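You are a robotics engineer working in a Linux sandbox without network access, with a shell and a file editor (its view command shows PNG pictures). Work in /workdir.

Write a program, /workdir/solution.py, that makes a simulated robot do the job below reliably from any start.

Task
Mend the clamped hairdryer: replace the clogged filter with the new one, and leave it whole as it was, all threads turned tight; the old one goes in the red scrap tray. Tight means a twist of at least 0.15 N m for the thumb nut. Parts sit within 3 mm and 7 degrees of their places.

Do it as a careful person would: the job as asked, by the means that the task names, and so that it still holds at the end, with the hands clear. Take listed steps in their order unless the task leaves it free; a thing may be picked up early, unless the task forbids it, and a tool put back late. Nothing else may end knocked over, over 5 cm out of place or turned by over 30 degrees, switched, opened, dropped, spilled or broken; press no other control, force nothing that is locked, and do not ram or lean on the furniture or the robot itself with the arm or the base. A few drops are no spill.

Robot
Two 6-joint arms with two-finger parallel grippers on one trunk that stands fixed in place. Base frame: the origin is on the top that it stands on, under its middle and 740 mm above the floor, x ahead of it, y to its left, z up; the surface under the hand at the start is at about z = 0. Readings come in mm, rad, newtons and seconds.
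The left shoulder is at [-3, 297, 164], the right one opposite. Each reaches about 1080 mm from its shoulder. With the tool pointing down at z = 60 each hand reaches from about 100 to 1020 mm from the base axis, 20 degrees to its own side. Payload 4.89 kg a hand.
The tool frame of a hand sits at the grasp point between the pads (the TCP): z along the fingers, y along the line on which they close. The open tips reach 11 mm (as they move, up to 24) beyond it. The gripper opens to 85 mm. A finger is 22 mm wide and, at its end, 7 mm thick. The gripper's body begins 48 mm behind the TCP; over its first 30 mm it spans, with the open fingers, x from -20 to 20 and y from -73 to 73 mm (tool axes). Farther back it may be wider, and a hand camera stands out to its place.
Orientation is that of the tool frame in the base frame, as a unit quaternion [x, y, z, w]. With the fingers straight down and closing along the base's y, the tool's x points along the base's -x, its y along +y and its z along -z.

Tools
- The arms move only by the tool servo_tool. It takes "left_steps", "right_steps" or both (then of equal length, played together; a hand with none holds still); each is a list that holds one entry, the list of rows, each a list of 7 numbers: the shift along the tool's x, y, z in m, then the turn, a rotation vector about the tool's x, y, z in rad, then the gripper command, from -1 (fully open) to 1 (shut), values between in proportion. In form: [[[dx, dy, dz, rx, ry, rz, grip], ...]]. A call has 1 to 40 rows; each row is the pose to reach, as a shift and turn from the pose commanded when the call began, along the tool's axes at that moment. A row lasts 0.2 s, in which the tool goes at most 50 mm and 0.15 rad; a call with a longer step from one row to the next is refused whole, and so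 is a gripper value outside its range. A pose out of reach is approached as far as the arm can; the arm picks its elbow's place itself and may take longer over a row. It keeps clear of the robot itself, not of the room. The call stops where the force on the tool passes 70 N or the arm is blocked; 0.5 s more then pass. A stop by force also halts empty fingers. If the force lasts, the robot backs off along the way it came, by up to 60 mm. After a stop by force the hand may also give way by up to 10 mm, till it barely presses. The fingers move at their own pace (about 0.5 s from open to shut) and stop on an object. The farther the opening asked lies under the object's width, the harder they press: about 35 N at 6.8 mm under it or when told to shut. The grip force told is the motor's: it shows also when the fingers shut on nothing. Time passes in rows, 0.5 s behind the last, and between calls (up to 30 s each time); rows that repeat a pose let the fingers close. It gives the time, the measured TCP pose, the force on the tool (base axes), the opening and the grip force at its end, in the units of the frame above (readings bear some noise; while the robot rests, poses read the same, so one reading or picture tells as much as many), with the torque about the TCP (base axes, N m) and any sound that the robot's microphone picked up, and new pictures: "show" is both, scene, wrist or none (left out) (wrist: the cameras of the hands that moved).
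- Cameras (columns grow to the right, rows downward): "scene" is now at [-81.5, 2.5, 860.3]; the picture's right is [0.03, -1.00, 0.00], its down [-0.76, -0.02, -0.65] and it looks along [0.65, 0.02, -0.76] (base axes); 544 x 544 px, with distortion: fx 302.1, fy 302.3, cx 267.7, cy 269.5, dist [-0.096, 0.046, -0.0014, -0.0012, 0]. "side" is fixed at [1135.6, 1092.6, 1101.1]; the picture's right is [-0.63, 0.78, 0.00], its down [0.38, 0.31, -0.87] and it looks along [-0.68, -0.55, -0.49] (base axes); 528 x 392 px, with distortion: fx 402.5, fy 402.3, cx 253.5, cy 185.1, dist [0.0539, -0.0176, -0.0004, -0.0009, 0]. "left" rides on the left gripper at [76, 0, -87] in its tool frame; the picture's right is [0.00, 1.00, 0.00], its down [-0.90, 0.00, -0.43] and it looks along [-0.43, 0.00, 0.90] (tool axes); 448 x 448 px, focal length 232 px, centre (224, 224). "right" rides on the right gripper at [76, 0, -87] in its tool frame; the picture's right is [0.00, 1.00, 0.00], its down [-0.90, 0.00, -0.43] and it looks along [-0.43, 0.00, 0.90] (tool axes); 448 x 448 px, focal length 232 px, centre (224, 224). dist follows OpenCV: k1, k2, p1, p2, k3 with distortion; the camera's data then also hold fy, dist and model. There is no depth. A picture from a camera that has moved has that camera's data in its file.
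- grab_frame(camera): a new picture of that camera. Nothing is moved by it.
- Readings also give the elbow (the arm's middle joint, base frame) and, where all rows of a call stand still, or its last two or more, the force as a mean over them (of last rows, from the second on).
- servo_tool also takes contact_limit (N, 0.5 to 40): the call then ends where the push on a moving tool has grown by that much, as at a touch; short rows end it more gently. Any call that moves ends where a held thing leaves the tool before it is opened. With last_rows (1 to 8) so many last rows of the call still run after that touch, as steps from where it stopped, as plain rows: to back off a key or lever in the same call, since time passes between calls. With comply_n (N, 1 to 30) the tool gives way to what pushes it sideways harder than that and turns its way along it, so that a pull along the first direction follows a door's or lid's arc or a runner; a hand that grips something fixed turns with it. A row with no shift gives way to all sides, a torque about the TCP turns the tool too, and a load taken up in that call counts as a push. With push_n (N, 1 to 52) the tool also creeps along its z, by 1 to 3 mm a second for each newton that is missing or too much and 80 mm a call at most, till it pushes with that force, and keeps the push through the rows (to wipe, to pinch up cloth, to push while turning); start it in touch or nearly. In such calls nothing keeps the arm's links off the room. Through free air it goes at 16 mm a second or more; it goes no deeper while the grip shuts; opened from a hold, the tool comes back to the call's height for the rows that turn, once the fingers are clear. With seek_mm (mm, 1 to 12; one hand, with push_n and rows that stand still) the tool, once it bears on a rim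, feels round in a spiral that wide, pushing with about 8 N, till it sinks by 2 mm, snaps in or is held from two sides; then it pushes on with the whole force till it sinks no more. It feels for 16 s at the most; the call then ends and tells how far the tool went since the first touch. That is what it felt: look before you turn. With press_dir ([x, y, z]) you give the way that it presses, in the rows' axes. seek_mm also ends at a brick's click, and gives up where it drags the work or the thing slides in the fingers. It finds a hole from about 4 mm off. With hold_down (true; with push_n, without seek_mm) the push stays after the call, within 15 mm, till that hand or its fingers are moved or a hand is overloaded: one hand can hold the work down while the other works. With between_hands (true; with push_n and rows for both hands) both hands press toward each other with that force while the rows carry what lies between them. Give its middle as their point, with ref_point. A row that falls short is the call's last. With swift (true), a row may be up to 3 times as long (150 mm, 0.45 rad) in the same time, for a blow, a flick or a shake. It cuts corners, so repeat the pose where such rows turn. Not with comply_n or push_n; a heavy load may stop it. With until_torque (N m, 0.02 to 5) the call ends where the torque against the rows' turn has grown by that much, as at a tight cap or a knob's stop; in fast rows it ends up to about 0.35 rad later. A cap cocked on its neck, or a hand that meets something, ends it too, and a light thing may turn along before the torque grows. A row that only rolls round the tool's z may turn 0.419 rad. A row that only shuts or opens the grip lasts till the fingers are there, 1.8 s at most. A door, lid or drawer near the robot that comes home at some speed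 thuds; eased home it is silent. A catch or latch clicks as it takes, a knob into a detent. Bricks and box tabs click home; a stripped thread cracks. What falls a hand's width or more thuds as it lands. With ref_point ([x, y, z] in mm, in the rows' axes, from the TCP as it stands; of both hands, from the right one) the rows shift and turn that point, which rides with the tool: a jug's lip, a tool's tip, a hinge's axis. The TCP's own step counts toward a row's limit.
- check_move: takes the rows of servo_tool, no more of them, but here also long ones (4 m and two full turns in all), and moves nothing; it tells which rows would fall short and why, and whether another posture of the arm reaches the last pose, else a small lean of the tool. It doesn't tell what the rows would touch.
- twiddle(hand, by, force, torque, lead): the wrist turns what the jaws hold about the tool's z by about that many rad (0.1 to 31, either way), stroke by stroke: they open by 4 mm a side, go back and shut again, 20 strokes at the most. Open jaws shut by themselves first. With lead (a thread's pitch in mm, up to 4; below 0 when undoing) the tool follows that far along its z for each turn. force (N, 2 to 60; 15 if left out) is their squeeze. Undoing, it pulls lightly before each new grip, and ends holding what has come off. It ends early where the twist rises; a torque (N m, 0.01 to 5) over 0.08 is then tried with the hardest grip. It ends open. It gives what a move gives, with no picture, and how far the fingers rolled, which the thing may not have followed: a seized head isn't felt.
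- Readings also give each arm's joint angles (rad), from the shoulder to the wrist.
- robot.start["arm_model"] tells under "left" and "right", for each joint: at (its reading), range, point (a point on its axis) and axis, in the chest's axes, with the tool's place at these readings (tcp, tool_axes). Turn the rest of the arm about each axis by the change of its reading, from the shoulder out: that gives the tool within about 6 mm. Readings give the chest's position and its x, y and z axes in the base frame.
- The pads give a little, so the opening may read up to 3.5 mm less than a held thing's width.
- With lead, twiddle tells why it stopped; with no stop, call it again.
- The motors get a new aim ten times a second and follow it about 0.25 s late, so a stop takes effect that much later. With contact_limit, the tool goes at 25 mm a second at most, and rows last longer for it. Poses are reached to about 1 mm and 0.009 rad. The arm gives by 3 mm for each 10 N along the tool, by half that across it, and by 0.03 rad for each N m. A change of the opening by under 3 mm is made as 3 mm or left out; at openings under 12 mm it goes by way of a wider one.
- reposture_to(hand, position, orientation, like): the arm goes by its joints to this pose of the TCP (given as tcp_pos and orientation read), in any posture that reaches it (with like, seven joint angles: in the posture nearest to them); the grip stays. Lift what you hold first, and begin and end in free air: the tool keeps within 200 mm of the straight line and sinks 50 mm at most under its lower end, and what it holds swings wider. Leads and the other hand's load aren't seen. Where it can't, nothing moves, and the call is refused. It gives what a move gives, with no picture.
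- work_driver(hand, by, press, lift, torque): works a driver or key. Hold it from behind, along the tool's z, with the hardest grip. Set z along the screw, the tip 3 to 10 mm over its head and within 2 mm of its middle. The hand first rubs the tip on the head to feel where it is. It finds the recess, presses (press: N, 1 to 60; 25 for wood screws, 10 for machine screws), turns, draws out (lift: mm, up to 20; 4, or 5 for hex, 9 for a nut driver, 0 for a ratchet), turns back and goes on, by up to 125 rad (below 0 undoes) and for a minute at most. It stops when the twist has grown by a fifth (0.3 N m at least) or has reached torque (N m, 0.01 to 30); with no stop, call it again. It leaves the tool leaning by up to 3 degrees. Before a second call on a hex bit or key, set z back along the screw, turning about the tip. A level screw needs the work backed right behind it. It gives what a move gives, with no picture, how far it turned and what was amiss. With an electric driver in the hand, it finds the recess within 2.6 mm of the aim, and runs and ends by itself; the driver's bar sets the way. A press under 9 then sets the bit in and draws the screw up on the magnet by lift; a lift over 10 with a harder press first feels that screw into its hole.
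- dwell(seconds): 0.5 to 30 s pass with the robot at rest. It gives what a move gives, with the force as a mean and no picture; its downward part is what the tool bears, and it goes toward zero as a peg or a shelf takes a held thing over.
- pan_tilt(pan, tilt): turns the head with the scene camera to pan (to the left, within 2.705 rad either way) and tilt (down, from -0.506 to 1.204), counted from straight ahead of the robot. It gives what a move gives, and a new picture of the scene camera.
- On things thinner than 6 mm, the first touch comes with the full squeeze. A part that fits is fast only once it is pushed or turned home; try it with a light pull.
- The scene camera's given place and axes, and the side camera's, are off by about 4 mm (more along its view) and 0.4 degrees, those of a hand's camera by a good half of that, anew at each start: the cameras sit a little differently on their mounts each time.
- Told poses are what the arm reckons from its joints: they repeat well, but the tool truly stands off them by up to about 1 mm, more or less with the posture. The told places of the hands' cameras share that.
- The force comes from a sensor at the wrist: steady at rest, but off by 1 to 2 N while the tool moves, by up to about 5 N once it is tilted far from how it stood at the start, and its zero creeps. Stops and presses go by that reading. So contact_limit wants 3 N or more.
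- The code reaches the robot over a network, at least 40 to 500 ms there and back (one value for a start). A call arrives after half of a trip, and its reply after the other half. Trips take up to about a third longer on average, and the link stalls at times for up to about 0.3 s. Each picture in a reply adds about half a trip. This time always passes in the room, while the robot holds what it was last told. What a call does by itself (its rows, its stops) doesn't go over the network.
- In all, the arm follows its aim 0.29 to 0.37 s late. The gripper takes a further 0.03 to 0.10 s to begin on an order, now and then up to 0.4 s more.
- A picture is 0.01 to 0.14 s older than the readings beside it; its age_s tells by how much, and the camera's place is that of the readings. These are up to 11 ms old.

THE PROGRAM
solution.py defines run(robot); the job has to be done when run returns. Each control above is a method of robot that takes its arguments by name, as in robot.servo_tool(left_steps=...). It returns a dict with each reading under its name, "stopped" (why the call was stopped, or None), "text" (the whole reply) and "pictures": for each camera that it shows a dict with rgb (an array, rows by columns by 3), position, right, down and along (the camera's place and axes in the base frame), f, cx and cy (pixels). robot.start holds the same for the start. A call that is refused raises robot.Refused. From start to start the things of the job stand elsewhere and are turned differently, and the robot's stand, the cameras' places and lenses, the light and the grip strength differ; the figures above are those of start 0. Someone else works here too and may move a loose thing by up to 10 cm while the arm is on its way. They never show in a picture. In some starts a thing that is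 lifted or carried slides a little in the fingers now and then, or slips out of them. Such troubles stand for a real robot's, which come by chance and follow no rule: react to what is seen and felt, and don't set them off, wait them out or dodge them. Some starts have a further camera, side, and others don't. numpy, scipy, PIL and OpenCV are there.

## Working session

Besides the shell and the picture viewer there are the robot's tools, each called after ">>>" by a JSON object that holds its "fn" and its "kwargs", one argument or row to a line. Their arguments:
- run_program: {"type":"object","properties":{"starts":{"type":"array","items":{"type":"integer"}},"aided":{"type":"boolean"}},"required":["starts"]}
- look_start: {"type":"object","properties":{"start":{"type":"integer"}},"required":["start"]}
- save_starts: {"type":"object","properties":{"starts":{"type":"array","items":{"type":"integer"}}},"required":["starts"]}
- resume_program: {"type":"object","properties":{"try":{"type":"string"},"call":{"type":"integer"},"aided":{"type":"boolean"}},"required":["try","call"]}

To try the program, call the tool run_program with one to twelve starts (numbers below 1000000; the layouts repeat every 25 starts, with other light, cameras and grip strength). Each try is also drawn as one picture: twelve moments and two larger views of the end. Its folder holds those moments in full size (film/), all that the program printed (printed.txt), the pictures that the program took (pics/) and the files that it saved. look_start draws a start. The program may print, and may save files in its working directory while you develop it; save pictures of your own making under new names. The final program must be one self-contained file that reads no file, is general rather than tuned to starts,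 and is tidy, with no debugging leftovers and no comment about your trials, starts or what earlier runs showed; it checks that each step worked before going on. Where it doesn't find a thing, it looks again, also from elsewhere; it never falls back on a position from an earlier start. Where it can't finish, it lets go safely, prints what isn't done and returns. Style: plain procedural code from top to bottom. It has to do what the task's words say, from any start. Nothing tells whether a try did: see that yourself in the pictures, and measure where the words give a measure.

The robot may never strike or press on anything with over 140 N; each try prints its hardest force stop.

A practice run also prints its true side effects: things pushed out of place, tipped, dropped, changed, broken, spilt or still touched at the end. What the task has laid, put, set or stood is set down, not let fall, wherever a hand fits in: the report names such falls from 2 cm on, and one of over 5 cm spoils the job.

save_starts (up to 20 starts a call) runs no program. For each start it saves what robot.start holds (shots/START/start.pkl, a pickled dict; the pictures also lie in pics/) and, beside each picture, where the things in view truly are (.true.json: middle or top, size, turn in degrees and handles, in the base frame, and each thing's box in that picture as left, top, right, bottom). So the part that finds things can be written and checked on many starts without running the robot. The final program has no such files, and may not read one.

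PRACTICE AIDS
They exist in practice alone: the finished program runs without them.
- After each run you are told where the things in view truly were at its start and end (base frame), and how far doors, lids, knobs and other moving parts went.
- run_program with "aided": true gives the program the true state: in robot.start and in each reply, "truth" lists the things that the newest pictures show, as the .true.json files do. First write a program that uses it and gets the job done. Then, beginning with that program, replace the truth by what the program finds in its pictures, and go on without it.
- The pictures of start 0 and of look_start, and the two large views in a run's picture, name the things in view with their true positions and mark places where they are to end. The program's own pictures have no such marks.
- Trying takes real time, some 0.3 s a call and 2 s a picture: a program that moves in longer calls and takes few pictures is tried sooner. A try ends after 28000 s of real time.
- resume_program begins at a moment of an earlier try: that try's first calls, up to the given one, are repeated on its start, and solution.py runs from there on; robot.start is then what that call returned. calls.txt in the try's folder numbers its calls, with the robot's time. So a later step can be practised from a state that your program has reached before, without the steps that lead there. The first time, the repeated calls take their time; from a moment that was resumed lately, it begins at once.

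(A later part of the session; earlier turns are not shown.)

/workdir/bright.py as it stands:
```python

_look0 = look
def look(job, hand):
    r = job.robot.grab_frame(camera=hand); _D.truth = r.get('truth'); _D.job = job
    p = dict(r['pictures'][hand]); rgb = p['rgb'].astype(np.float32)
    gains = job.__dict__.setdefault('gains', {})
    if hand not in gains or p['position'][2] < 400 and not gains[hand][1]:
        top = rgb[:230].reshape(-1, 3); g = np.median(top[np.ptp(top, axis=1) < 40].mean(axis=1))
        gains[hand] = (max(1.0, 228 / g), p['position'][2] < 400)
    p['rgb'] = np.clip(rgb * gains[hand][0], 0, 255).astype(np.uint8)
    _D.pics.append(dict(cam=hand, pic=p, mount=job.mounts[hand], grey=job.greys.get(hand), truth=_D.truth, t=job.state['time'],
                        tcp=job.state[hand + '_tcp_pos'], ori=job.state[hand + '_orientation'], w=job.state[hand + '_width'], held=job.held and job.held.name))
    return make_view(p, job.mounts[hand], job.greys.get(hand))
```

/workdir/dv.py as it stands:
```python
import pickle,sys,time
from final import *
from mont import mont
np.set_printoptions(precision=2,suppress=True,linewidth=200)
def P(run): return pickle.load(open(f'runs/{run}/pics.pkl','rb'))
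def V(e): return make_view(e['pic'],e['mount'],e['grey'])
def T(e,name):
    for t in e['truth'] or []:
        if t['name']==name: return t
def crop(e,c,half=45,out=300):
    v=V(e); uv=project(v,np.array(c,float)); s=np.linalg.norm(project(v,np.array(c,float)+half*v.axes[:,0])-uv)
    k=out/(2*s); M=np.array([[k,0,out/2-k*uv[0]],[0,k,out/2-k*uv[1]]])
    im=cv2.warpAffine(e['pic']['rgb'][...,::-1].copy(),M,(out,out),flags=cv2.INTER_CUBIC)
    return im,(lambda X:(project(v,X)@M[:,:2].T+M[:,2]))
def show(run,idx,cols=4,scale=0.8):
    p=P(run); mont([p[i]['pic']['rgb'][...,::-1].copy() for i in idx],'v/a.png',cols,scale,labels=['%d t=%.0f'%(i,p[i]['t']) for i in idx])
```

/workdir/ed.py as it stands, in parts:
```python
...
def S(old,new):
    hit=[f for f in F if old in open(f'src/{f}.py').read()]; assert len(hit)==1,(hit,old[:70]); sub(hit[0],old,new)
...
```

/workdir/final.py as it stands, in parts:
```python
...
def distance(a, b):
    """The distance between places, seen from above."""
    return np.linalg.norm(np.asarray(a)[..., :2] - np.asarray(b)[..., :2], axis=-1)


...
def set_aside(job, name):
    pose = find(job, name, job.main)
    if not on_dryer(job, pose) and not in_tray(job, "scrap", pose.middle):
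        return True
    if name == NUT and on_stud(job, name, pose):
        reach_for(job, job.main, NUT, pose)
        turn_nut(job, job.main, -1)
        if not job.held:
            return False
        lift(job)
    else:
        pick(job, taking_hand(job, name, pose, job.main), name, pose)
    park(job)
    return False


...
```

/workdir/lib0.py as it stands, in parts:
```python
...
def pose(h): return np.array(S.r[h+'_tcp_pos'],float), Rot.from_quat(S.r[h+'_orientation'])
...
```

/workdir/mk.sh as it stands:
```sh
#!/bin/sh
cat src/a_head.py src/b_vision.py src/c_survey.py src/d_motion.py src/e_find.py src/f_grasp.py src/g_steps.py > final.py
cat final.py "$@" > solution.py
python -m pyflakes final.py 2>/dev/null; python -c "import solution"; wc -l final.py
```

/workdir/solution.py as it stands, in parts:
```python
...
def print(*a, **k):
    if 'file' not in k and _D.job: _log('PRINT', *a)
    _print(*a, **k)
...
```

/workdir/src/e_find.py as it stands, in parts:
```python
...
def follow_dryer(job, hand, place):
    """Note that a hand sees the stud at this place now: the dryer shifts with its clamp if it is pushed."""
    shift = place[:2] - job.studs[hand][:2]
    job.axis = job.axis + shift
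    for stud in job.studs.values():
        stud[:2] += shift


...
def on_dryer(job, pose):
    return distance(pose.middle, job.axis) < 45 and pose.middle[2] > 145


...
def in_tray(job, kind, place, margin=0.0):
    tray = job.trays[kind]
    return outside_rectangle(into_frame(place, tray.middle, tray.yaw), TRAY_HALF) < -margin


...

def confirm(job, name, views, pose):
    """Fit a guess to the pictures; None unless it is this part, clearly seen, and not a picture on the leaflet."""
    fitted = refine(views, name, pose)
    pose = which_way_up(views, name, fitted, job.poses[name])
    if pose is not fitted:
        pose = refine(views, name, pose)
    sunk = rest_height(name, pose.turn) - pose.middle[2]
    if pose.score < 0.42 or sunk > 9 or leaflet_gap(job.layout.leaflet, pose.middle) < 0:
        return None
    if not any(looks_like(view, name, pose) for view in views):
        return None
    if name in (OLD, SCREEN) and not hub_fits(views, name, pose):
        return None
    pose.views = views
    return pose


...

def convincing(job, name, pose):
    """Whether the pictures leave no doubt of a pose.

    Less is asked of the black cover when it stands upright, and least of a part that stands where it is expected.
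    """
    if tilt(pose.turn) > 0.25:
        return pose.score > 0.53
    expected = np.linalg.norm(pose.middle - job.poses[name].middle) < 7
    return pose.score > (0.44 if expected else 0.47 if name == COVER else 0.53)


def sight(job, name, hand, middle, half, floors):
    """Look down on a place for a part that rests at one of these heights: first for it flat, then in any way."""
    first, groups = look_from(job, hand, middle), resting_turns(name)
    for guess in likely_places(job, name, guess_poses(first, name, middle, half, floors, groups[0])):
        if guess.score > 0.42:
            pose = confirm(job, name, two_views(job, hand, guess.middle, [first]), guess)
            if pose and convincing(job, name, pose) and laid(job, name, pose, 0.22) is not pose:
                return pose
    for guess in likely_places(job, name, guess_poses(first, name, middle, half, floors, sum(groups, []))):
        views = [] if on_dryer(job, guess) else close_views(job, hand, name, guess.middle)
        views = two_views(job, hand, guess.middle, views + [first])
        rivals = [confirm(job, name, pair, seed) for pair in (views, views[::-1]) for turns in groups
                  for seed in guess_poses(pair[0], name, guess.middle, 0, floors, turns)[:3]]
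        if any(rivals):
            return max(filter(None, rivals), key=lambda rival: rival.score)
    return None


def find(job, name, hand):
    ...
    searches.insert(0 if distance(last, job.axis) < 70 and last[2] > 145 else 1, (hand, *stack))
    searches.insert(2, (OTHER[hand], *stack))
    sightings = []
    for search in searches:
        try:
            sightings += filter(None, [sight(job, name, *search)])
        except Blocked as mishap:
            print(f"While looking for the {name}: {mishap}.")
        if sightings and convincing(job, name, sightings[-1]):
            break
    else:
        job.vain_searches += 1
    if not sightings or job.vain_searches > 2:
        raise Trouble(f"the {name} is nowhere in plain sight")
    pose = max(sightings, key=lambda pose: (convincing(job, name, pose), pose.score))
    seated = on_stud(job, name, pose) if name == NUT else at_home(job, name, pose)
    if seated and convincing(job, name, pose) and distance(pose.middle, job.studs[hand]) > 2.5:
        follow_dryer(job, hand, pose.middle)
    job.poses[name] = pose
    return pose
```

View /workdir/v/a.png

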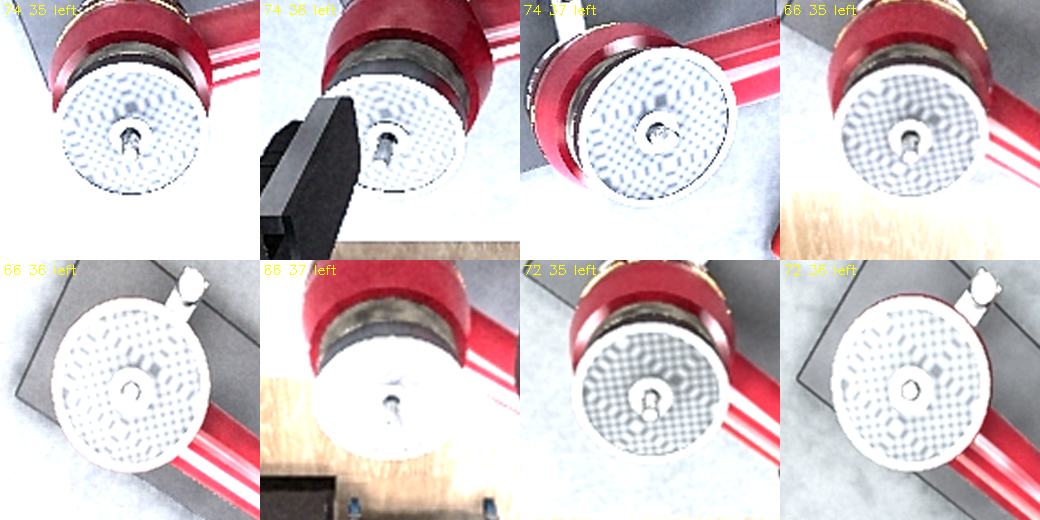

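```bash
cd /workdir && cat > e19.py <<'E'
from ed import *
import re
s=open('src/e_find.py').read()
i=s.index('def convincing('); j=s.index('def sight(')
body=s[i:j]; s=s[:i]+s[j:]; k=s.index('def confirm('); s=s[:k]+body+s[k:]
open('src/e_find.py','w').write(s)
S('''    pose.views = views
''','''    pose.views, pose.sure = views, convincing(job, name, pose)
''')
S('if pose and convincing(job, name, pose) and laid','if pose and pose.sure and laid')
S('if sightings and convincing(job, name, sightings[-1]):','if sightings and sightings[-1].sure:')
S('''    pose = max(sightings, key=lambda pose: (convincing(job, name, pose), pose.score))
''','''    job.poses[name] = pose = max(sightings, key=lambda pose: (pose.sure, pose.score))
''')
S('''    if seated and convincing(job, name, pose) and distance(pose.middle, job.studs[hand]) > 2.5:
        follow_dryer(job, hand, pose.middle)
    job.poses[name] = pose
''','''    if seated and pose.sure and distance(pose.middle, job.studs[hand]) > 2.5:
        follow_dryer(job, hand, pose.middle)
''')
S('''    if not on_dryer(job, pose) and not in_tray(job, "scrap", pose.middle):''','''    if pose.sure and not on_dryer(job, pose) and not in_tray(job, "scrap", pose.middle):''')
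E
python e19.py && python - <<'E'
s=open('/workdir/bright.py').read()
s=s.replace("gains[hand] = (max(1.0, 228 / g), p['position'][2] < 400)","gains[hand] = (max(1.0, 215 / g) if hand == 'left' else 1.0, p['position'][2] < 400)")
s=s.replace("g = np.median(top[np.ptp(top, axis=1) < 40].mean(axis=1))","g = np.median(top.mean(axis=1))")
open('/workdir/bright.py','w').write(s)
E
./mk.sh dev.py bright.py; diff <(cat src_e15/[a-g]_*.py) final.py
```

```text
1571 final.py
14a15
> from scipy.ndimage import binary_fill_holes
30a32
> BURNT_OUT = 248  # a picture's values from here on no longer tell how bright a thing is
203a206,210
> def pale_blue(rgb, grey):
>     """Whether colours are a blue that has paled because the picture is burnt out there."""
>     return (rgb[..., 2] > BURNT_OUT) & (rgb[..., 0] < BURNT_OUT - 12) & (tones(rgb, grey)[2] < -0.1)
> 
> 
293a301,302
>     if name == NEW and pale_blue(rgb, view.grey):
>         return True
367a377,385
> def hub_fits(views, name, pose):
>     """Whether a grey disc has a hub if it is taken for the screen and none otherwise, as far as the views can tell."""
>     top = pose.middle + PARTS[name].height / 2 * pose.turn.apply(UP)
>     hub, face = (turned(circle(radius), pose.turn) for radius in (PARTS[SCREEN].rings[2], 15))
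>     if tilt(pose.turn) > 1 or np.median([colours(view, top + face[0]) for view in views]) > BURNT_OUT - 10:
>         return True
>     return (np.mean([edge_score(view, hub, top)[0] for view in views]) > 0.35) == (name == SCREEN)
> 
> 
430c448
<     smooth = (slope < 1) & (abs(lightness) < 0.6) & (abs(warmth) < 0.1)
---
>     smooth = (slope < 1) & (abs(lightness) < 0.6) & (abs(warmth) < 0.1) & (rgb[..., 1] < BURNT_OUT)
465c483,484
<         shades.append(tones(rgb, grey))
---
>         lightness, redness, warmth = tones(rgb, grey)
>         shades.append((lightness, redness, (warmth < -0.35) | pale_blue(rgb, grey)))
469c488
<     lightness, redness, warmth = np.choose(nearest, shades)
---
>     lightness, redness, blue = np.choose(nearest, shades)
473c492,493
<     red = clearance(cv2.morphologyEx((top & (redness > 0.3)).astype(np.uint8), cv2.MORPH_CLOSE, np.ones((7, 7))))
---
>     red = cv2.morphologyEx((top & (redness > 0.3)).astype(np.uint8), cv2.MORPH_CLOSE, np.ones((7, 7)))
>     red = clearance(binary_fill_holes(red))
477c497
<     spares = [places[patch].mean(axis=0) for patch in patches((warmth < -0.35) & unprinted, 1200, 5000)
---
>     spares = [places[patch].mean(axis=0) for patch in patches((blue > 0) & unprinted, 1200, 5000)
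494c514
<     places = places[redness > 0.25] if kind == "scrap" else places[(lightness > 0) | (redness < -0.25)]
---
>     places = places[redness > 0.15] if kind == "scrap" else places[(lightness > 0) | (redness < -0.25)]
845a866,876
> def convincing(job, name, pose):
>     """Whether the pictures leave no doubt of a pose.
> 
>     Less is asked of the black cover when it stands upright, and least of a part that stands where it is expected.
>     """
>     if tilt(pose.turn) > 0.25:
>         return pose.score > 0.53
>     expected = np.linalg.norm(pose.middle - job.poses[name].middle) < 7
>     return pose.score > (0.44 if expected else 0.47 if name == COVER else 0.53)
> 
> 
847c878
<     """Fit a guess to the pictures; None unless it is this part, clearly seen."""
---
>     """Fit a guess to the pictures; None unless it is this part, clearly seen, and not a picture on the leaflet."""
853c884
<     if pose.score < 0.42 or sunk > 9 or not any(looks_like(view, name, pose) for view in views):
---
>     if pose.score < 0.42 or sunk > 9 or leaflet_gap(job.layout.leaflet, pose.middle) < 0:
855,861c886,890
<     if name in (OLD, SCREEN):
<         lift = (PARTS[name].height - PARTS[SCREEN].height) / 2 * pose.turn.apply(UP)
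<         hub = turned(circle(PARTS[SCREEN].rings[2], PARTS[SCREEN].height / 2), pose.turn)
<         has_hub = np.mean([edge_score(view, hub, pose.middle + lift)[0] for view in views]) > 0.35
<         if tilt(pose.turn) < 1 and has_hub != (name == SCREEN):
<             return None
<     pose.views = views
---
>     if not any(looks_like(view, name, pose) for view in views):
>         return None
>     if name in (OLD, SCREEN) and not hub_fits(views, name, pose):
>         return None
>     pose.views, pose.sure = views, convincing(job, name, pose)
888,892d916
< def convincing(name, pose):
<     """Whether the pictures leave no doubt of a pose; the black cover shows least when it stands upright."""
<     return pose.score > (0.47 if name == COVER and tilt(pose.turn) < 0.25 else 0.53)
< 
< 
899c923
<             if pose and convincing(name, pose) and laid(job, name, pose, 0.22) is not pose:
---
>             if pose and pose.sure and laid(job, name, pose, 0.22) is not pose:
912c936
<     """Find a part: where it was last, then all over the table. On the dryer it is looked for with this hand.
---
>     """Find a part: where it was last, then all over the table. On the dryer this hand looks for it first.
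922,923c946,948
<     searches.insert(0 if distance(last, job.axis) < 70 and last[2] > 145 else 1,
<                     (hand, job.axis, 44, np.arange(PARTS[name].seat - 8, STUD_TOP + 4, 8)))
---
>     stack = job.axis, 44, np.arange(PARTS[name].seat - 8, STUD_TOP + 4, 8)
>     searches.insert(0 if distance(last, job.axis) < 70 and last[2] > 145 else 1, (hand, *stack))
>     searches.insert(2, (OTHER[hand], *stack))
930c955
<         if sightings and convincing(name, sightings[-1]):
---
>         if sightings and sightings[-1].sure:
936c961
<     job.poses[name] = pose = max(sightings, key=lambda pose: (convincing(name, pose), pose.score))
---
>     job.poses[name] = pose = max(sightings, key=lambda pose: (pose.sure, pose.score))
938c963
<     if seated and convincing(name, pose) and distance(pose.middle, job.studs[hand]) > 2.5:
---
>     if seated and pose.sure and distance(pose.middle, job.studs[hand]) > 2.5:
1082,1083c1107,1108
< def roomier_hand(job):
<     """The hand on whose side three parts are set aside more easily."""
---
> def better_hand(job):
>     """The hand on whose side three parts are set aside more easily, unless its camera is dazzled."""
1090c1115
<         return costs.min(initial=np.inf)
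---
>         return costs.min(initial=np.inf) + 300 * (job.greys[hand].mean() > BURNT_OUT - 30)
1324a1350,1360
> def roomy_yaw(job, place):
>     """The least turn with which the hand keeps well clear of other things as it comes down on a place."""
>     name = job.held.name
>     width = 2 * PARTS[name].radius
> 
>     def room(yaw):
>         return hand_room(job, job.hand, name, standing_aim(job, place + 15 * UP, yaw, 0), yaw, 0, width + 12, width)
> 
>     return max(YAWS, key=lambda yaw: min(room(yaw), 10))
> 
> 
1403c1439
<     job.main = roomier_hand(job)
---
>     job.main = better_hand(job)
1409c1445
<     if not on_dryer(job, pose) and not in_tray(job, "scrap", pose.middle):
---
>     if pose.sure and not on_dryer(job, pose) and not in_tray(job, "scrap", pose.middle):
1434c1470,1471
<         set_down(job, job.trays["scrap"].middle + TRAY_FLOOR * UP)
---
>         floor = job.trays["scrap"].middle + TRAY_FLOOR * UP
>         set_down(job, floor, roomy_yaw(job, floor))
```

>>> {"fn": "run_program", "kwargs": {
  "starts": [66,20,57],
  "aided": true
}}

```text
start 66: the program ran to its end; ended at 965 s after 374 calls; force stops 0; side effects: none; picture: runs/036_start66/film.png
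truly, at the start (base frame, mm): clamped hairdryer middle [652.0, 137.0, 95.0], turned 58.0 degrees; new filter middle [505.0, -173.0, 12.0], turned -104.0 degrees; intake cover middle [643.0, 101.0, 167.0], turned 58.0 degrees; thumb nut middle [643.0, 101.0, 189.0], turned 58.0 degrees; red scrap tray top [553.0, 369.0, 5.0], turned 110.0 degrees; dryer leaflet middle [288.0, 155.0, 133.0], turned 94.0 degrees; red scrap tray middle [553.0, 369.0, 11.0], turned 110.0 degrees; spares tray middle [555.0, -174.0, 6.0], turned 97.0 degrees
truly, at the end (base frame, mm): clamped hairdryer middle [652.0, 137.0, 95.0], turned 58.0 degrees; new filter middle [643.0, 100.0, 160.0], turned -105.0 degrees; intake cover middle [644.0, 100.0, 167.0], turned 57.0 degrees; thumb nut middle [643.0, 101.0, 189.0], turned 29.0 degrees; clogged filter middle [552.0, 370.0, 12.0], turned 56.0 degrees; red scrap tray top [553.0, 369.0, 5.0], turned 110.0 degrees; red scrap tray middle [553.0, 369.0, 11.0], turned 110.0 degrees; spares tray middle [555.0, -174.0, 6.0], turned 97.0 degrees
The hairdryer is mended.
pics 91 real 1368 cpu 43 sim 965

start 20: the program ran to its end; ended at 947 s after 385 calls; force stops 0; side effects: none; picture: runs/036_start20/film.png
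truly, at the start (base frame, mm): clamped hairdryer middle [533.0, 51.0, 95.0], turned 102.0 degrees; new filter middle [545.0, -277.0, 12.0], turned 72.0 degrees; lint screen middle [552.0, 19.0, 172.0], turned 102.0 degrees; intake cover middle [552.0, 19.0, 167.0], turned 102.0 degrees; thumb nut middle [552.0, 19.0, 189.0], turned 102.0 degrees; red scrap tray top [524.0, 263.0, 5.0], turned 85.0 degrees; spares tray middle [531.0, -243.0, 6.0], turned 95.0 degrees; dryer leaflet middle [217.0, -34.0, 133.0], turned 99.0 degrees
truly, at the end (base frame, mm): clamped hairdryer middle [534.0, 50.0, 95.0], turned 102.0 degrees; lint screen middle [553.0, 18.0, 172.0], turned 104.0 degrees; intake cover middle [553.0, 19.0, 167.0], turned 102.0 degrees; thumb nut middle [553.0, 19.0, 189.0], turned -94.0 degrees; clogged filter middle [524.0, 266.0, 12.0], turned 104.0 degrees; red scrap tray top [524.0, 263.0, 5.0], turned 85.0 degrees; red scrap tray middle [524.0, 263.0, 11.0], turned 85.0 degrees; spares tray middle [531.0, -243.0, 6.0], turned 95.0 degrees
truly, parts that move: pink aftercare box inner wall turns from 90 (shut) to 0 (open) degrees: 0 at the start, 0 to 0 on the way, 0 at the end
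The hairdryer is mended.
pics 92 real 1343 cpu 50 sim 947

start 57: the program ran to its end; ended at 925 s after 382 calls; force stops 0; side effects: none; picture: runs/036_start57/film.png
truly, at the start (base frame, mm): clamped hairdryer middle [514.0, -11.0, 95.0], turned 87.0 degrees; new filter middle [489.0, -305.0, 12.0], turned 92.0 degrees; lint screen middle [524.0, -46.0, 172.0], turned 87.0 degrees; intake cover middle [524.0, -46.0, 167.0], turned 87.0 degrees; thumb nut middle [524.0, -46.0, 189.0], turned 87.0 degrees; red scrap tray top [451.0, 208.0, 5.0], turned 92.0 degrees; red scrap tray middle [451.0, 208.0, 11.0], turned 92.0 degrees; spares tray middle [520.0, -304.0, 6.0], turned 103.0 degrees
truly, at the end (base frame, mm): clamped hairdryer middle [512.0, -11.0, 95.0], turned 86.0 degrees; lint screen middle [522.0, -47.0, 172.0], turned 79.0 degrees; intake cover middle [521.0, -47.0, 167.0], turned 86.0 degrees; thumb nut middle [522.0, -47.0, 189.0], turned 62.0 degrees; clogged filter middle [450.0, 209.0, 12.0], turned 86.0 degrees; red scrap tray top [451.0, 208.0, 5.0], turned 92.0 degrees; spares tray middle [520.0, -304.0, 6.0], turned 103.0 degrees; red scrap tray middle [451.0, 208.0, 11.0], turned 92.0 degrees
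truly, parts that move: pink aftercare box lid turns from 90 (shut) to 0 (open) degrees: 0 at the start, 0 to 0 on the way, 0 at the end
The hairdryer is mended.
pics 91 real 1304 cpu 39 sim 925
```

```bash
cd /workdir && for n in 66 20 57; do python - $n <<'E'
from dv import *
n=sys.argv[1]; p=P('036_start'+n); print(n,{e['cam']:e['grey'].round().tolist() for e in p if e['grey'] is not None})
E
grep -E "find (lint|clog|new)" runs/036_start$n/dev.txt | awk '{for(i=1;i<=NF;i++) if($i=="sc") printf "%s:%s ",$3,$(i+1)} END{print ""}'; grep "set down" runs/036_start$n/dev.txt | cut -c8-70; done; ./mk.sh; rm -rf src_e19; cp -r src src_e19; cmp final.py solution.py && echo clean
```

```text
66 {'left': [225.0, 231.0, 241.0], 'right': [134.0, 137.0, 141.0]}
lint:0.76 lint:0.88 clogged:0.61 clogged:0.86 new:0.87 new:0.68 lint:0.89 lint:0.79 clogged:0.86 
  set down right [510. -12.   0.] yaw 0.00 lean 0.00 swing 0.52
  set down right [ 639. -330.    0.] yaw 0.00 lean 0.00 swing -
  set down right [ 543. -342.    0.] yaw 0.00 lean 0.00 swing -
  set down left [551.  370.9   5. ] yaw 0.00 lean 0.00 swing -0
20 {'left': [242.0, 242.0, 238.0], 'right': [252.0, 195.0, 169.0]}
lint:0.68 lint:0.79 clogged:0.60 clogged:0.85 new:0.82 new:0.75 lint:0.81 lint:0.67 clogged:0.84 
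  set down right [ 444. -114.    0.] yaw 0.00 lean 0.00 swing 0
  set down right [ 618. -111.    0.] yaw 0.00 lean 0.00 swing 0
  set down right [ 597. -411.    0.] yaw 0.00 lean 0.00 swing -
  set down left [524.3 265.9   5. ] yaw 0.00 lean 0.00 swing 0.
57 {'left': [235.0, 234.0, 242.0], 'right': [168.0, 160.0, 162.0]}
lint:0.66 lint:0.79 clogged:0.61 clogged:0.86 new:0.84 new:0.75 lint:0.82 lint:0.65 clogged:0.85 
  set down right [ 396. -171.    0.] yaw 0.00 lean 0.00 swing 0
  set down right [ 369. -363.    0.] yaw 0.00 lean 0.00 swing -
  set down right [ 537. -474.    0.] yaw 0.00 lean 0.00 swing -
  set down left [450.  209.3   5. ] yaw 0.00 lean 0.00 swing 0.
1571 final.py
clean
```

>>> {"fn": "run_program", "kwargs": {
  "starts": [74,75,76,77,78,80,81,82,83,84,85,86]
}}

```text
start 74: the program ran to its end; ended at 1032 s after 369 calls; force stops 0; side effects: none; picture: runs/037_start74/film.png
truly, at the start (base frame, mm): clamped hairdryer middle [463.0, 33.0, 95.0], turned 107.0 degrees; new filter middle [538.0, -272.0, 12.0], turned -152.0 degrees; lint screen middle [485.0, 3.0, 172.0], turned 107.0 degrees; intake cover middle [485.0, 3.0, 167.0], turned 107.0 degrees; thumb nut middle [485.0, 3.0, 189.0], turned 107.0 degrees; red scrap tray top [542.0, 260.0, 5.0], turned 81.0 degrees; spares tray middle [570.0, -297.0, 6.0], turned 71.0 degrees; red scrap tray middle [542.0, 260.0, 11.0], turned 81.0 degrees
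truly, at the end (base frame, mm): clamped hairdryer middle [463.0, 32.0, 95.0], turned 107.0 degrees; new filter middle [485.0, 2.0, 160.0], turned -156.0 degrees; lint screen middle [485.0, 2.0, 172.0], turned 106.0 degrees; intake cover middle [485.0, 1.0, 167.0], turned 105.0 degrees; thumb nut middle [485.0, 2.0, 189.0], turned 152.0 degrees; clogged filter middle [541.0, 260.0, 12.0], turned 105.0 degrees; red scrap tray top [542.0, 260.0, 5.0], turned 81.0 degrees; red scrap tray middle [542.0, 260.0, 11.0], turned 81.0 degrees; spares tray middle [570.0, -297.0, 6.0], turned 71.0 degrees
The hairdryer is mended.

start 75: the program ran to its end; ended at 879 s after 368 calls; force stops 0; side effects: none; picture: runs/037_start75/film.png
truly, at the start (base frame, mm): clamped hairdryer middle [579.0, -32.0, 95.0], turned 31.0 degrees; new filter middle [588.0, -280.0, 12.0], turned -76.0 degrees; lint screen middle [555.0, -61.0, 172.0], turned 31.0 degrees; intake cover middle [555.0, -61.0, 167.0], turned 31.0 degrees; thumb nut middle [555.0, -61.0, 189.0], turned 31.0 degrees; red scrap tray top [614.0, 231.0, 5.0], turned 67.0 degrees; spares tray middle [563.0, -272.0, 6.0], turned 102.0 degrees; red scrap tray middle [614.0, 231.0, 11.0], turned 67.0 degrees; dryer leaflet middle [311.0, -5.0, 133.0], turned 91.0 degrees
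truly, at the end (base frame, mm): clamped hairdryer middle [579.0, -33.0, 95.0], turned 31.0 degrees; new filter middle [555.0, -61.0, 160.0], turned -75.0 degrees; lint screen middle [555.0, -61.0, 172.0], turned 32.0 degrees; intake cover middle [555.0, -61.0, 167.0], turned 31.0 degrees; thumb nut middle [555.0, -61.0, 189.0], turned 88.0 degrees; clogged filter middle [613.0, 230.0, 12.0], turned 31.0 degrees; red scrap tray top [614.0, 231.0, 5.0], turned 67.0 degrees; spares tray middle [563.0, -272.0, 6.0], turned 102.0 degrees; red scrap tray middle [614.0, 231.0, 11.0], turned 67.0 degrees
The hairdryer is mended.

start 76: the program ran to its end; ended at 919 s after 364 calls; force stops 0; side effects: none; picture: runs/037_start76/film.png
truly, at the start (base frame, mm): clamped hairdryer middle [584.0, -142.0, 95.0], turned 65.0 degrees; new filter middle [505.0, -346.0, 12.0], turned -20.0 degrees; lint screen middle [580.0, -179.0, 172.0], turned 65.0 degrees; intake cover middle [580.0, -179.0, 167.0], turned 65.0 degrees; thumb nut middle [580.0, -179.0, 189.0], turned 65.0 degrees; red scrap tray top [545.0, 151.0, 5.0], turned 79.0 degrees; spares tray middle [508.0, -390.0, 6.0], turned 70.0 degrees; dryer leaflet middle [226.0, -67.0, 133.0], turned 99.0 degrees; red scrap tray middle [545.0, 151.0, 11.0], turned 79.0 degrees
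truly, at the end (base frame, mm): clamped hairdryer middle [584.0, -142.0, 95.0], turned 65.0 degrees; new filter middle [580.0, -179.0, 160.0], turned -75.0 degrees; lint screen middle [580.0, -179.0, 172.0], turned 73.0 degrees; intake cover middle [580.0, -180.0, 167.0], turned 64.0 degrees; thumb nut middle [580.0, -179.0, 189.0], turned 97.0 degrees; clogged filter middle [543.0, 149.0, 12.0], turned 66.0 degrees; red scrap tray top [545.0, 151.0, 5.0], turned 79.0 degrees; spares tray middle [508.0, -390.0, 6.0], turned 70.0 degrees; red scrap tray middle [545.0, 151.0, 11.0], turned 79.0 degrees
The hairdryer is mended.

start 77: the program ran to its end; ended at 955 s after 377 calls; force stops 0; side effects: none; picture: runs/037_start77/film.png
truly, at the start (base frame, mm): clamped hairdryer middle [565.0, 48.0, 95.0], turned 50.0 degrees; new filter middle [551.0, -260.0, 12.0], turned -75.0 degrees; lint screen middle [551.0, 13.0, 172.0], turned 50.0 degrees; intake cover middle [551.0, 13.0, 167.0], turned 50.0 degrees; thumb nut middle [551.0, 13.0, 189.0], turned 50.0 degrees; red scrap tray top [478.0, 299.0, 5.0], turned 99.0 degrees; red scrap tray middle [478.0, 299.0, 11.0], turned 99.0 degrees
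truly, at the end (base frame, mm): clamped hairdryer middle [564.0, 48.0, 95.0], turned 50.0 degrees; new filter middle [551.0, 14.0, 160.0], turned -15.0 degrees; intake cover middle [551.0, 14.0, 167.0], turned 49.0 degrees; thumb nut middle [551.0, 13.0, 189.0], turned 92.0 degrees; clogged filter middle [475.0, 300.0, 12.0], turned 49.0 degrees; red scrap tray top [478.0, 299.0, 5.0], turned 99.0 degrees; spares tray middle [547.0, -301.0, 6.0], turned 94.0 degrees; red scrap tray middle [478.0, 299.0, 11.0], turned 99.0 degrees
The hairdryer is mended.

start 78: the program ran to its end; ended at 963 s after 374 calls; force stops 0; side effects: none; picture: runs/037_start78/film.png
truly, at the start (base frame, mm): clamped hairdryer middle [420.0, 84.0, 95.0], turned 77.0 degrees; new filter middle [467.0, -148.0, 12.0], turned -102.0 degrees; lint screen middle [424.0, 47.0, 172.0], turned 77.0 degrees; intake cover middle [424.0, 47.0, 167.0], turned 77.0 degrees; thumb nut middle [424.0, 47.0, 189.0], turned 77.0 degrees; red scrap tray top [478.0, 348.0, 5.0], turned 69.0 degrees; spares tray middle [492.0, -147.0, 6.0], turned 69.0 degrees
truly, at the end (base frame, mm): clamped hairdryer middle [420.0, 83.0, 95.0], turned 77.0 degrees; new filter middle [425.0, 47.0, 160.0], turned -105.0 degrees; intake cover middle [424.0, 47.0, 167.0], turned 78.0 degrees; thumb nut middle [424.0, 46.0, 189.0], turned -92.0 degrees; clogged filter middle [476.0, 347.0, 12.0], turned 75.0 degrees; red scrap tray top [478.0, 348.0, 5.0], turned 69.0 degrees; red scrap tray middle [478.0, 348.0, 11.0], turned 69.0 degrees; spares tray middle [492.0, -147.0, 6.0], turned 69.0 degrees; dryer leaflet middle [215.0, 87.0, 133.0], turned 93.0 degrees
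The hairdryer is mended.

start 80: the program ran to its end; ended at 901 s after 374 calls; force stops 0; side effects: none; picture: runs/037_start80/film.png
truly, at the start (base frame, mm): clamped hairdryer middle [613.0, 69.0, 95.0], turned 57.0 degrees; new filter middle [532.0, -276.0, 12.0], turned 73.0 degrees; lint screen middle [604.0, 33.0, 172.0], turned 57.0 degrees; intake cover middle [604.0, 33.0, 167.0], turned 57.0 degrees; thumb nut middle [604.0, 33.0, 189.0], turned 57.0 degrees; red scrap tray top [588.0, 277.0, 5.0], turned 91.0 degrees; dryer leaflet middle [301.0, 26.0, 133.0], turned 101.0 degrees
truly, at the end (base frame, mm): clamped hairdryer middle [612.0, 68.0, 95.0], turned 57.0 degrees; new filter middle [603.0, 32.0, 160.0], turned 75.0 degrees; intake cover middle [604.0, 31.0, 167.0], turned 56.0 degrees; thumb nut middle [603.0, 32.0, 189.0], turned 50.0 degrees; clogged filter middle [588.0, 279.0, 12.0], turned 56.0 degrees; red scrap tray top [588.0, 277.0, 5.0], turned 91.0 degrees; red scrap tray middle [588.0, 277.0, 11.0], turned 91.0 degrees; spares tray middle [567.0, -285.0, 6.0], turned 91.0 degrees
The hairdryer is mended.

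start 81: the program ran to its end; ended at 900 s after 386 calls; force stops 0; side effects: none; picture: runs/037_start81/film.png
truly, at the start (base frame, mm): clamped hairdryer middle [504.0, -25.0, 95.0], turned 122.0 degrees; new filter middle [509.0, -329.0, 12.0], turned 140.0 degrees; lint screen middle [532.0, -49.0, 172.0], turned 122.0 degrees; intake cover middle [532.0, -49.0, 167.0], turned 122.0 degrees; thumb nut middle [532.0, -49.0, 189.0], turned 122.0 degrees; red scrap tray top [501.0, 200.0, 5.0], turned 88.0 degrees; spares tray middle [548.0, -309.0, 6.0], turned 92.0 degrees; red scrap tray middle [501.0, 200.0, 11.0], turned 88.0 degrees; dryer leaflet middle [224.0, -52.0, 133.0], turned 81.0 degrees
truly, at the end (base frame, mm): clamped hairdryer middle [504.0, -25.0, 95.0], turned 122.0 degrees; new filter middle [533.0, -49.0, 160.0], turned 136.0 degrees; lint screen middle [533.0, -50.0, 172.0], turned 122.0 degrees; intake cover middle [533.0, -50.0, 167.0], turned 123.0 degrees; thumb nut middle [533.0, -49.0, 189.0], turned 3.0 degrees; clogged filter middle [499.0, 201.0, 12.0], turned 122.0 degrees; red scrap tray top [501.0, 200.0, 5.0], turned 88.0 degrees; spares tray middle [548.0, -309.0, 6.0], turned 92.0 degrees; red scrap tray middle [501.0, 200.0, 11.0], turned 88.0 degrees
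The new filter: it is no longer where it was seen.
The hairdryer is mended.

start 82: the program ran to its end; ended at 996 s after 378 calls; force stops 0; side effects: none; picture: runs/037_start82/film.png
truly, at the start (base frame, mm): clamped hairdryer middle [514.0, -11.0, 95.0], turned 87.0 degrees; new filter middle [489.0, -305.0, 12.0], turned 92.0 degrees; lint screen middle [524.0, -46.0, 172.0], turned 87.0 degrees; intake cover middle [524.0, -46.0, 167.0], turned 87.0 degrees; thumb nut middle [524.0, -46.0, 189.0], turned 87.0 degrees; red scrap tray top [451.0, 208.0, 5.0], turned 92.0 degrees; red scrap tray middle [451.0, 208.0, 11.0], turned 92.0 degrees; spares tray middle [520.0, -304.0, 6.0], turned 103.0 degrees
truly, at the end (base frame, mm): clamped hairdryer middle [514.0, -11.0, 95.0], turned 87.0 degrees; lint screen middle [524.0, -47.0, 172.0], turned 86.0 degrees; intake cover middle [524.0, -47.0, 167.0], turned 86.0 degrees; thumb nut middle [524.0, -47.0, 189.0], turned 63.0 degrees; clogged filter middle [449.0, 209.0, 12.0], turned 86.0 degrees; red scrap tray top [451.0, 208.0, 5.0], turned 92.0 degrees; spares tray middle [520.0, -304.0, 6.0], turned 103.0 degrees; red scrap tray middle [451.0, 208.0, 11.0], turned 92.0 degrees
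truly, parts that move: pink aftercare box inner wall turns from 90 (shut) to 0 (open) degrees: 0 at the start, 0 to 0 on the way, 0 at the end
The hairdryer is mended.

start 83: the program ran to its end; ended at 899 s after 392 calls; force stops 0; side effects: none; picture: runs/037_start83/film.png
truly, at the start (base frame, mm): clamped hairdryer middle [528.0, -52.0, 95.0], turned 34.0 degrees; new filter middle [495.0, -234.0, 12.0], turned 158.0 degrees; lint screen middle [506.0, -81.0, 172.0], turned 34.0 degrees; intake cover middle [506.0, -81.0, 167.0], turned 34.0 degrees; thumb nut middle [506.0, -81.0, 189.0], turned 34.0 degrees; red scrap tray top [517.0, 282.0, 5.0], turned 97.0 degrees; red scrap tray middle [517.0, 282.0, 11.0], turned 97.0 degrees
truly, at the end (base frame, mm): clamped hairdryer middle [527.0, -52.0, 95.0], turned 34.0 degrees; lint screen middle [505.0, -82.0, 172.0], turned 42.0 degrees; intake cover middle [505.0, -81.0, 167.0], turned 34.0 degrees; thumb nut middle [505.0, -82.0, 189.0], turned 5.0 degrees; clogged filter middle [517.0, 284.0, 12.0], turned 34.0 degrees; red scrap tray top [517.0, 282.0, 5.0], turned 97.0 degrees; red scrap tray middle [517.0, 282.0, 11.0], turned 97.0 degrees; spares tray middle [535.0, -277.0, 6.0], turned 85.0 degrees
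truly, parts that move: pink aftercare box left front ear turns from 90 (shut) to 0 (open) degrees: -0 at the start, -0 to -0 on the way, -0 at the end; pink aftercare box front wall turns from 90 (shut) to 0 (open) degrees: -0 at the start, -0 to -0 on the way, -0 at the end; pink aftercare box inner wall turns from 90 (shut) to 0 (open) degrees: 0 at the start, 0 to 0 on the way, 0 at the end
The new filter: it slipped out of the fingers.
The hairdryer is mended.

start 84: the program ran to its end; ended at 957 s after 377 calls; force stops 0; side effects: none; picture: runs/037_start84/film.png
truly, at the start (base frame, mm): clamped hairdryer middle [616.0, -42.0, 95.0], turned 114.0 degrees; new filter middle [554.0, -304.0, 12.0], turned -74.0 degrees; lint screen middle [641.0, -69.0, 172.0], turned 114.0 degrees; intake cover middle [641.0, -69.0, 167.0], turned 114.0 degrees; thumb nut middle [641.0, -69.0, 189.0], turned 114.0 degrees; red scrap tray top [592.0, 234.0, 5.0], turned 86.0 degrees; spares tray middle [551.0, -288.0, 6.0], turned 105.0 degrees; dryer leaflet middle [298.0, 15.0, 133.0], turned 100.0 degrees
truly, at the end (base frame, mm): clamped hairdryer middle [617.0, -42.0, 95.0], turned 114.0 degrees; new filter middle [642.0, -69.0, 160.0], turned -62.0 degrees; lint screen middle [642.0, -69.0, 172.0], turned 114.0 degrees; intake cover middle [642.0, -70.0, 167.0], turned 103.0 degrees; thumb nut middle [642.0, -69.0, 189.0], turned 154.0 degrees; clogged filter middle [590.0, 235.0, 12.0], turned 114.0 degrees; red scrap tray top [592.0, 234.0, 5.0], turned 86.0 degrees; red scrap tray middle [592.0, 234.0, 11.0], turned 86.0 degrees; spares tray middle [551.0, -288.0, 6.0], turned 105.0 degrees
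The hairdryer is mended.

start 85: the program ran to its end; ended at 836 s after 363 calls; force stops 0; side effects: none; picture: runs/037_start85/film.png
truly, at the start (base frame, mm): clamped hairdryer middle [552.0, -114.0, 95.0], turned 65.0 degrees; new filter middle [545.0, -363.0, 12.0], turned 162.0 degrees; lint screen middle [548.0, -151.0, 172.0], turned 65.0 degrees; intake cover middle [548.0, -151.0, 167.0], turned 65.0 degrees; thumb nut middle [548.0, -151.0, 189.0], turned 65.0 degrees; red scrap tray top [494.0, 181.0, 5.0], turned 115.0 degrees; dryer leaflet middle [238.0, -70.0, 133.0], turned 91.0 degrees; red scrap tray middle [494.0, 181.0, 11.0], turned 115.0 degrees
truly, at the end (base frame, mm): clamped hairdryer middle [552.0, -114.0, 95.0], turned 64.0 degrees; new filter middle [548.0, -151.0, 160.0], turned 135.0 degrees; lint screen middle [549.0, -151.0, 172.0], turned 65.0 degrees; intake cover middle [549.0, -151.0, 167.0], turned 65.0 degrees; thumb nut middle [548.0, -151.0, 189.0], turned 97.0 degrees; clogged filter middle [493.0, 181.0, 12.0], turned 65.0 degrees; red scrap tray top [494.0, 181.0, 5.0], turned 115.0 degrees; spares tray middle [556.0, -397.0, 6.0], turned 72.0 degrees; red scrap tray middle [494.0, 181.0, 11.0], turned 115.0 degrees
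The hairdryer is mended.

start 86: the program ran to its end; ended at 892 s after 361 calls; force stops 0; side effects: none; picture: runs/037_start86/film.png
truly, at the start (base frame, mm): clamped hairdryer middle [454.0, -114.0, 95.0], turned 76.0 degrees; new filter middle [517.0, -332.0, 12.0], turned 162.0 degrees; lint screen middle [457.0, -151.0, 172.0], turned 76.0 degrees; intake cover middle [457.0, -151.0, 167.0], turned 76.0 degrees; thumb nut middle [457.0, -151.0, 189.0], turned 76.0 degrees; red scrap tray top [511.0, 178.0, 5.0], turned 89.0 degrees; spares tray middle [480.0, -371.0, 6.0], turned 87.0 degrees; dryer leaflet middle [204.0, -120.0, 133.0], turned 97.0 degrees; red scrap tray middle [511.0, 178.0, 11.0], turned 89.0 degrees
truly, at the end (base frame, mm): clamped hairdryer middle [454.0, -115.0, 95.0], turned 76.0 degrees; new filter middle [457.0, -152.0, 160.0], turned 88.0 degrees; lint screen middle [457.0, -152.0, 172.0], turned 75.0 degrees; intake cover middle [457.0, -152.0, 167.0], turned 76.0 degrees; thumb nut middle [457.0, -152.0, 189.0], turned 106.0 degrees; clogged filter middle [510.0, 180.0, 12.0], turned 75.0 degrees; red scrap tray top [511.0, 178.0, 5.0], turned 89.0 degrees; spares tray middle [480.0, -371.0, 6.0], turned 87.0 degrees; red scrap tray middle [511.0, 178.0, 11.0], turned 89.0 degrees
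The hairdryer is mended.
```

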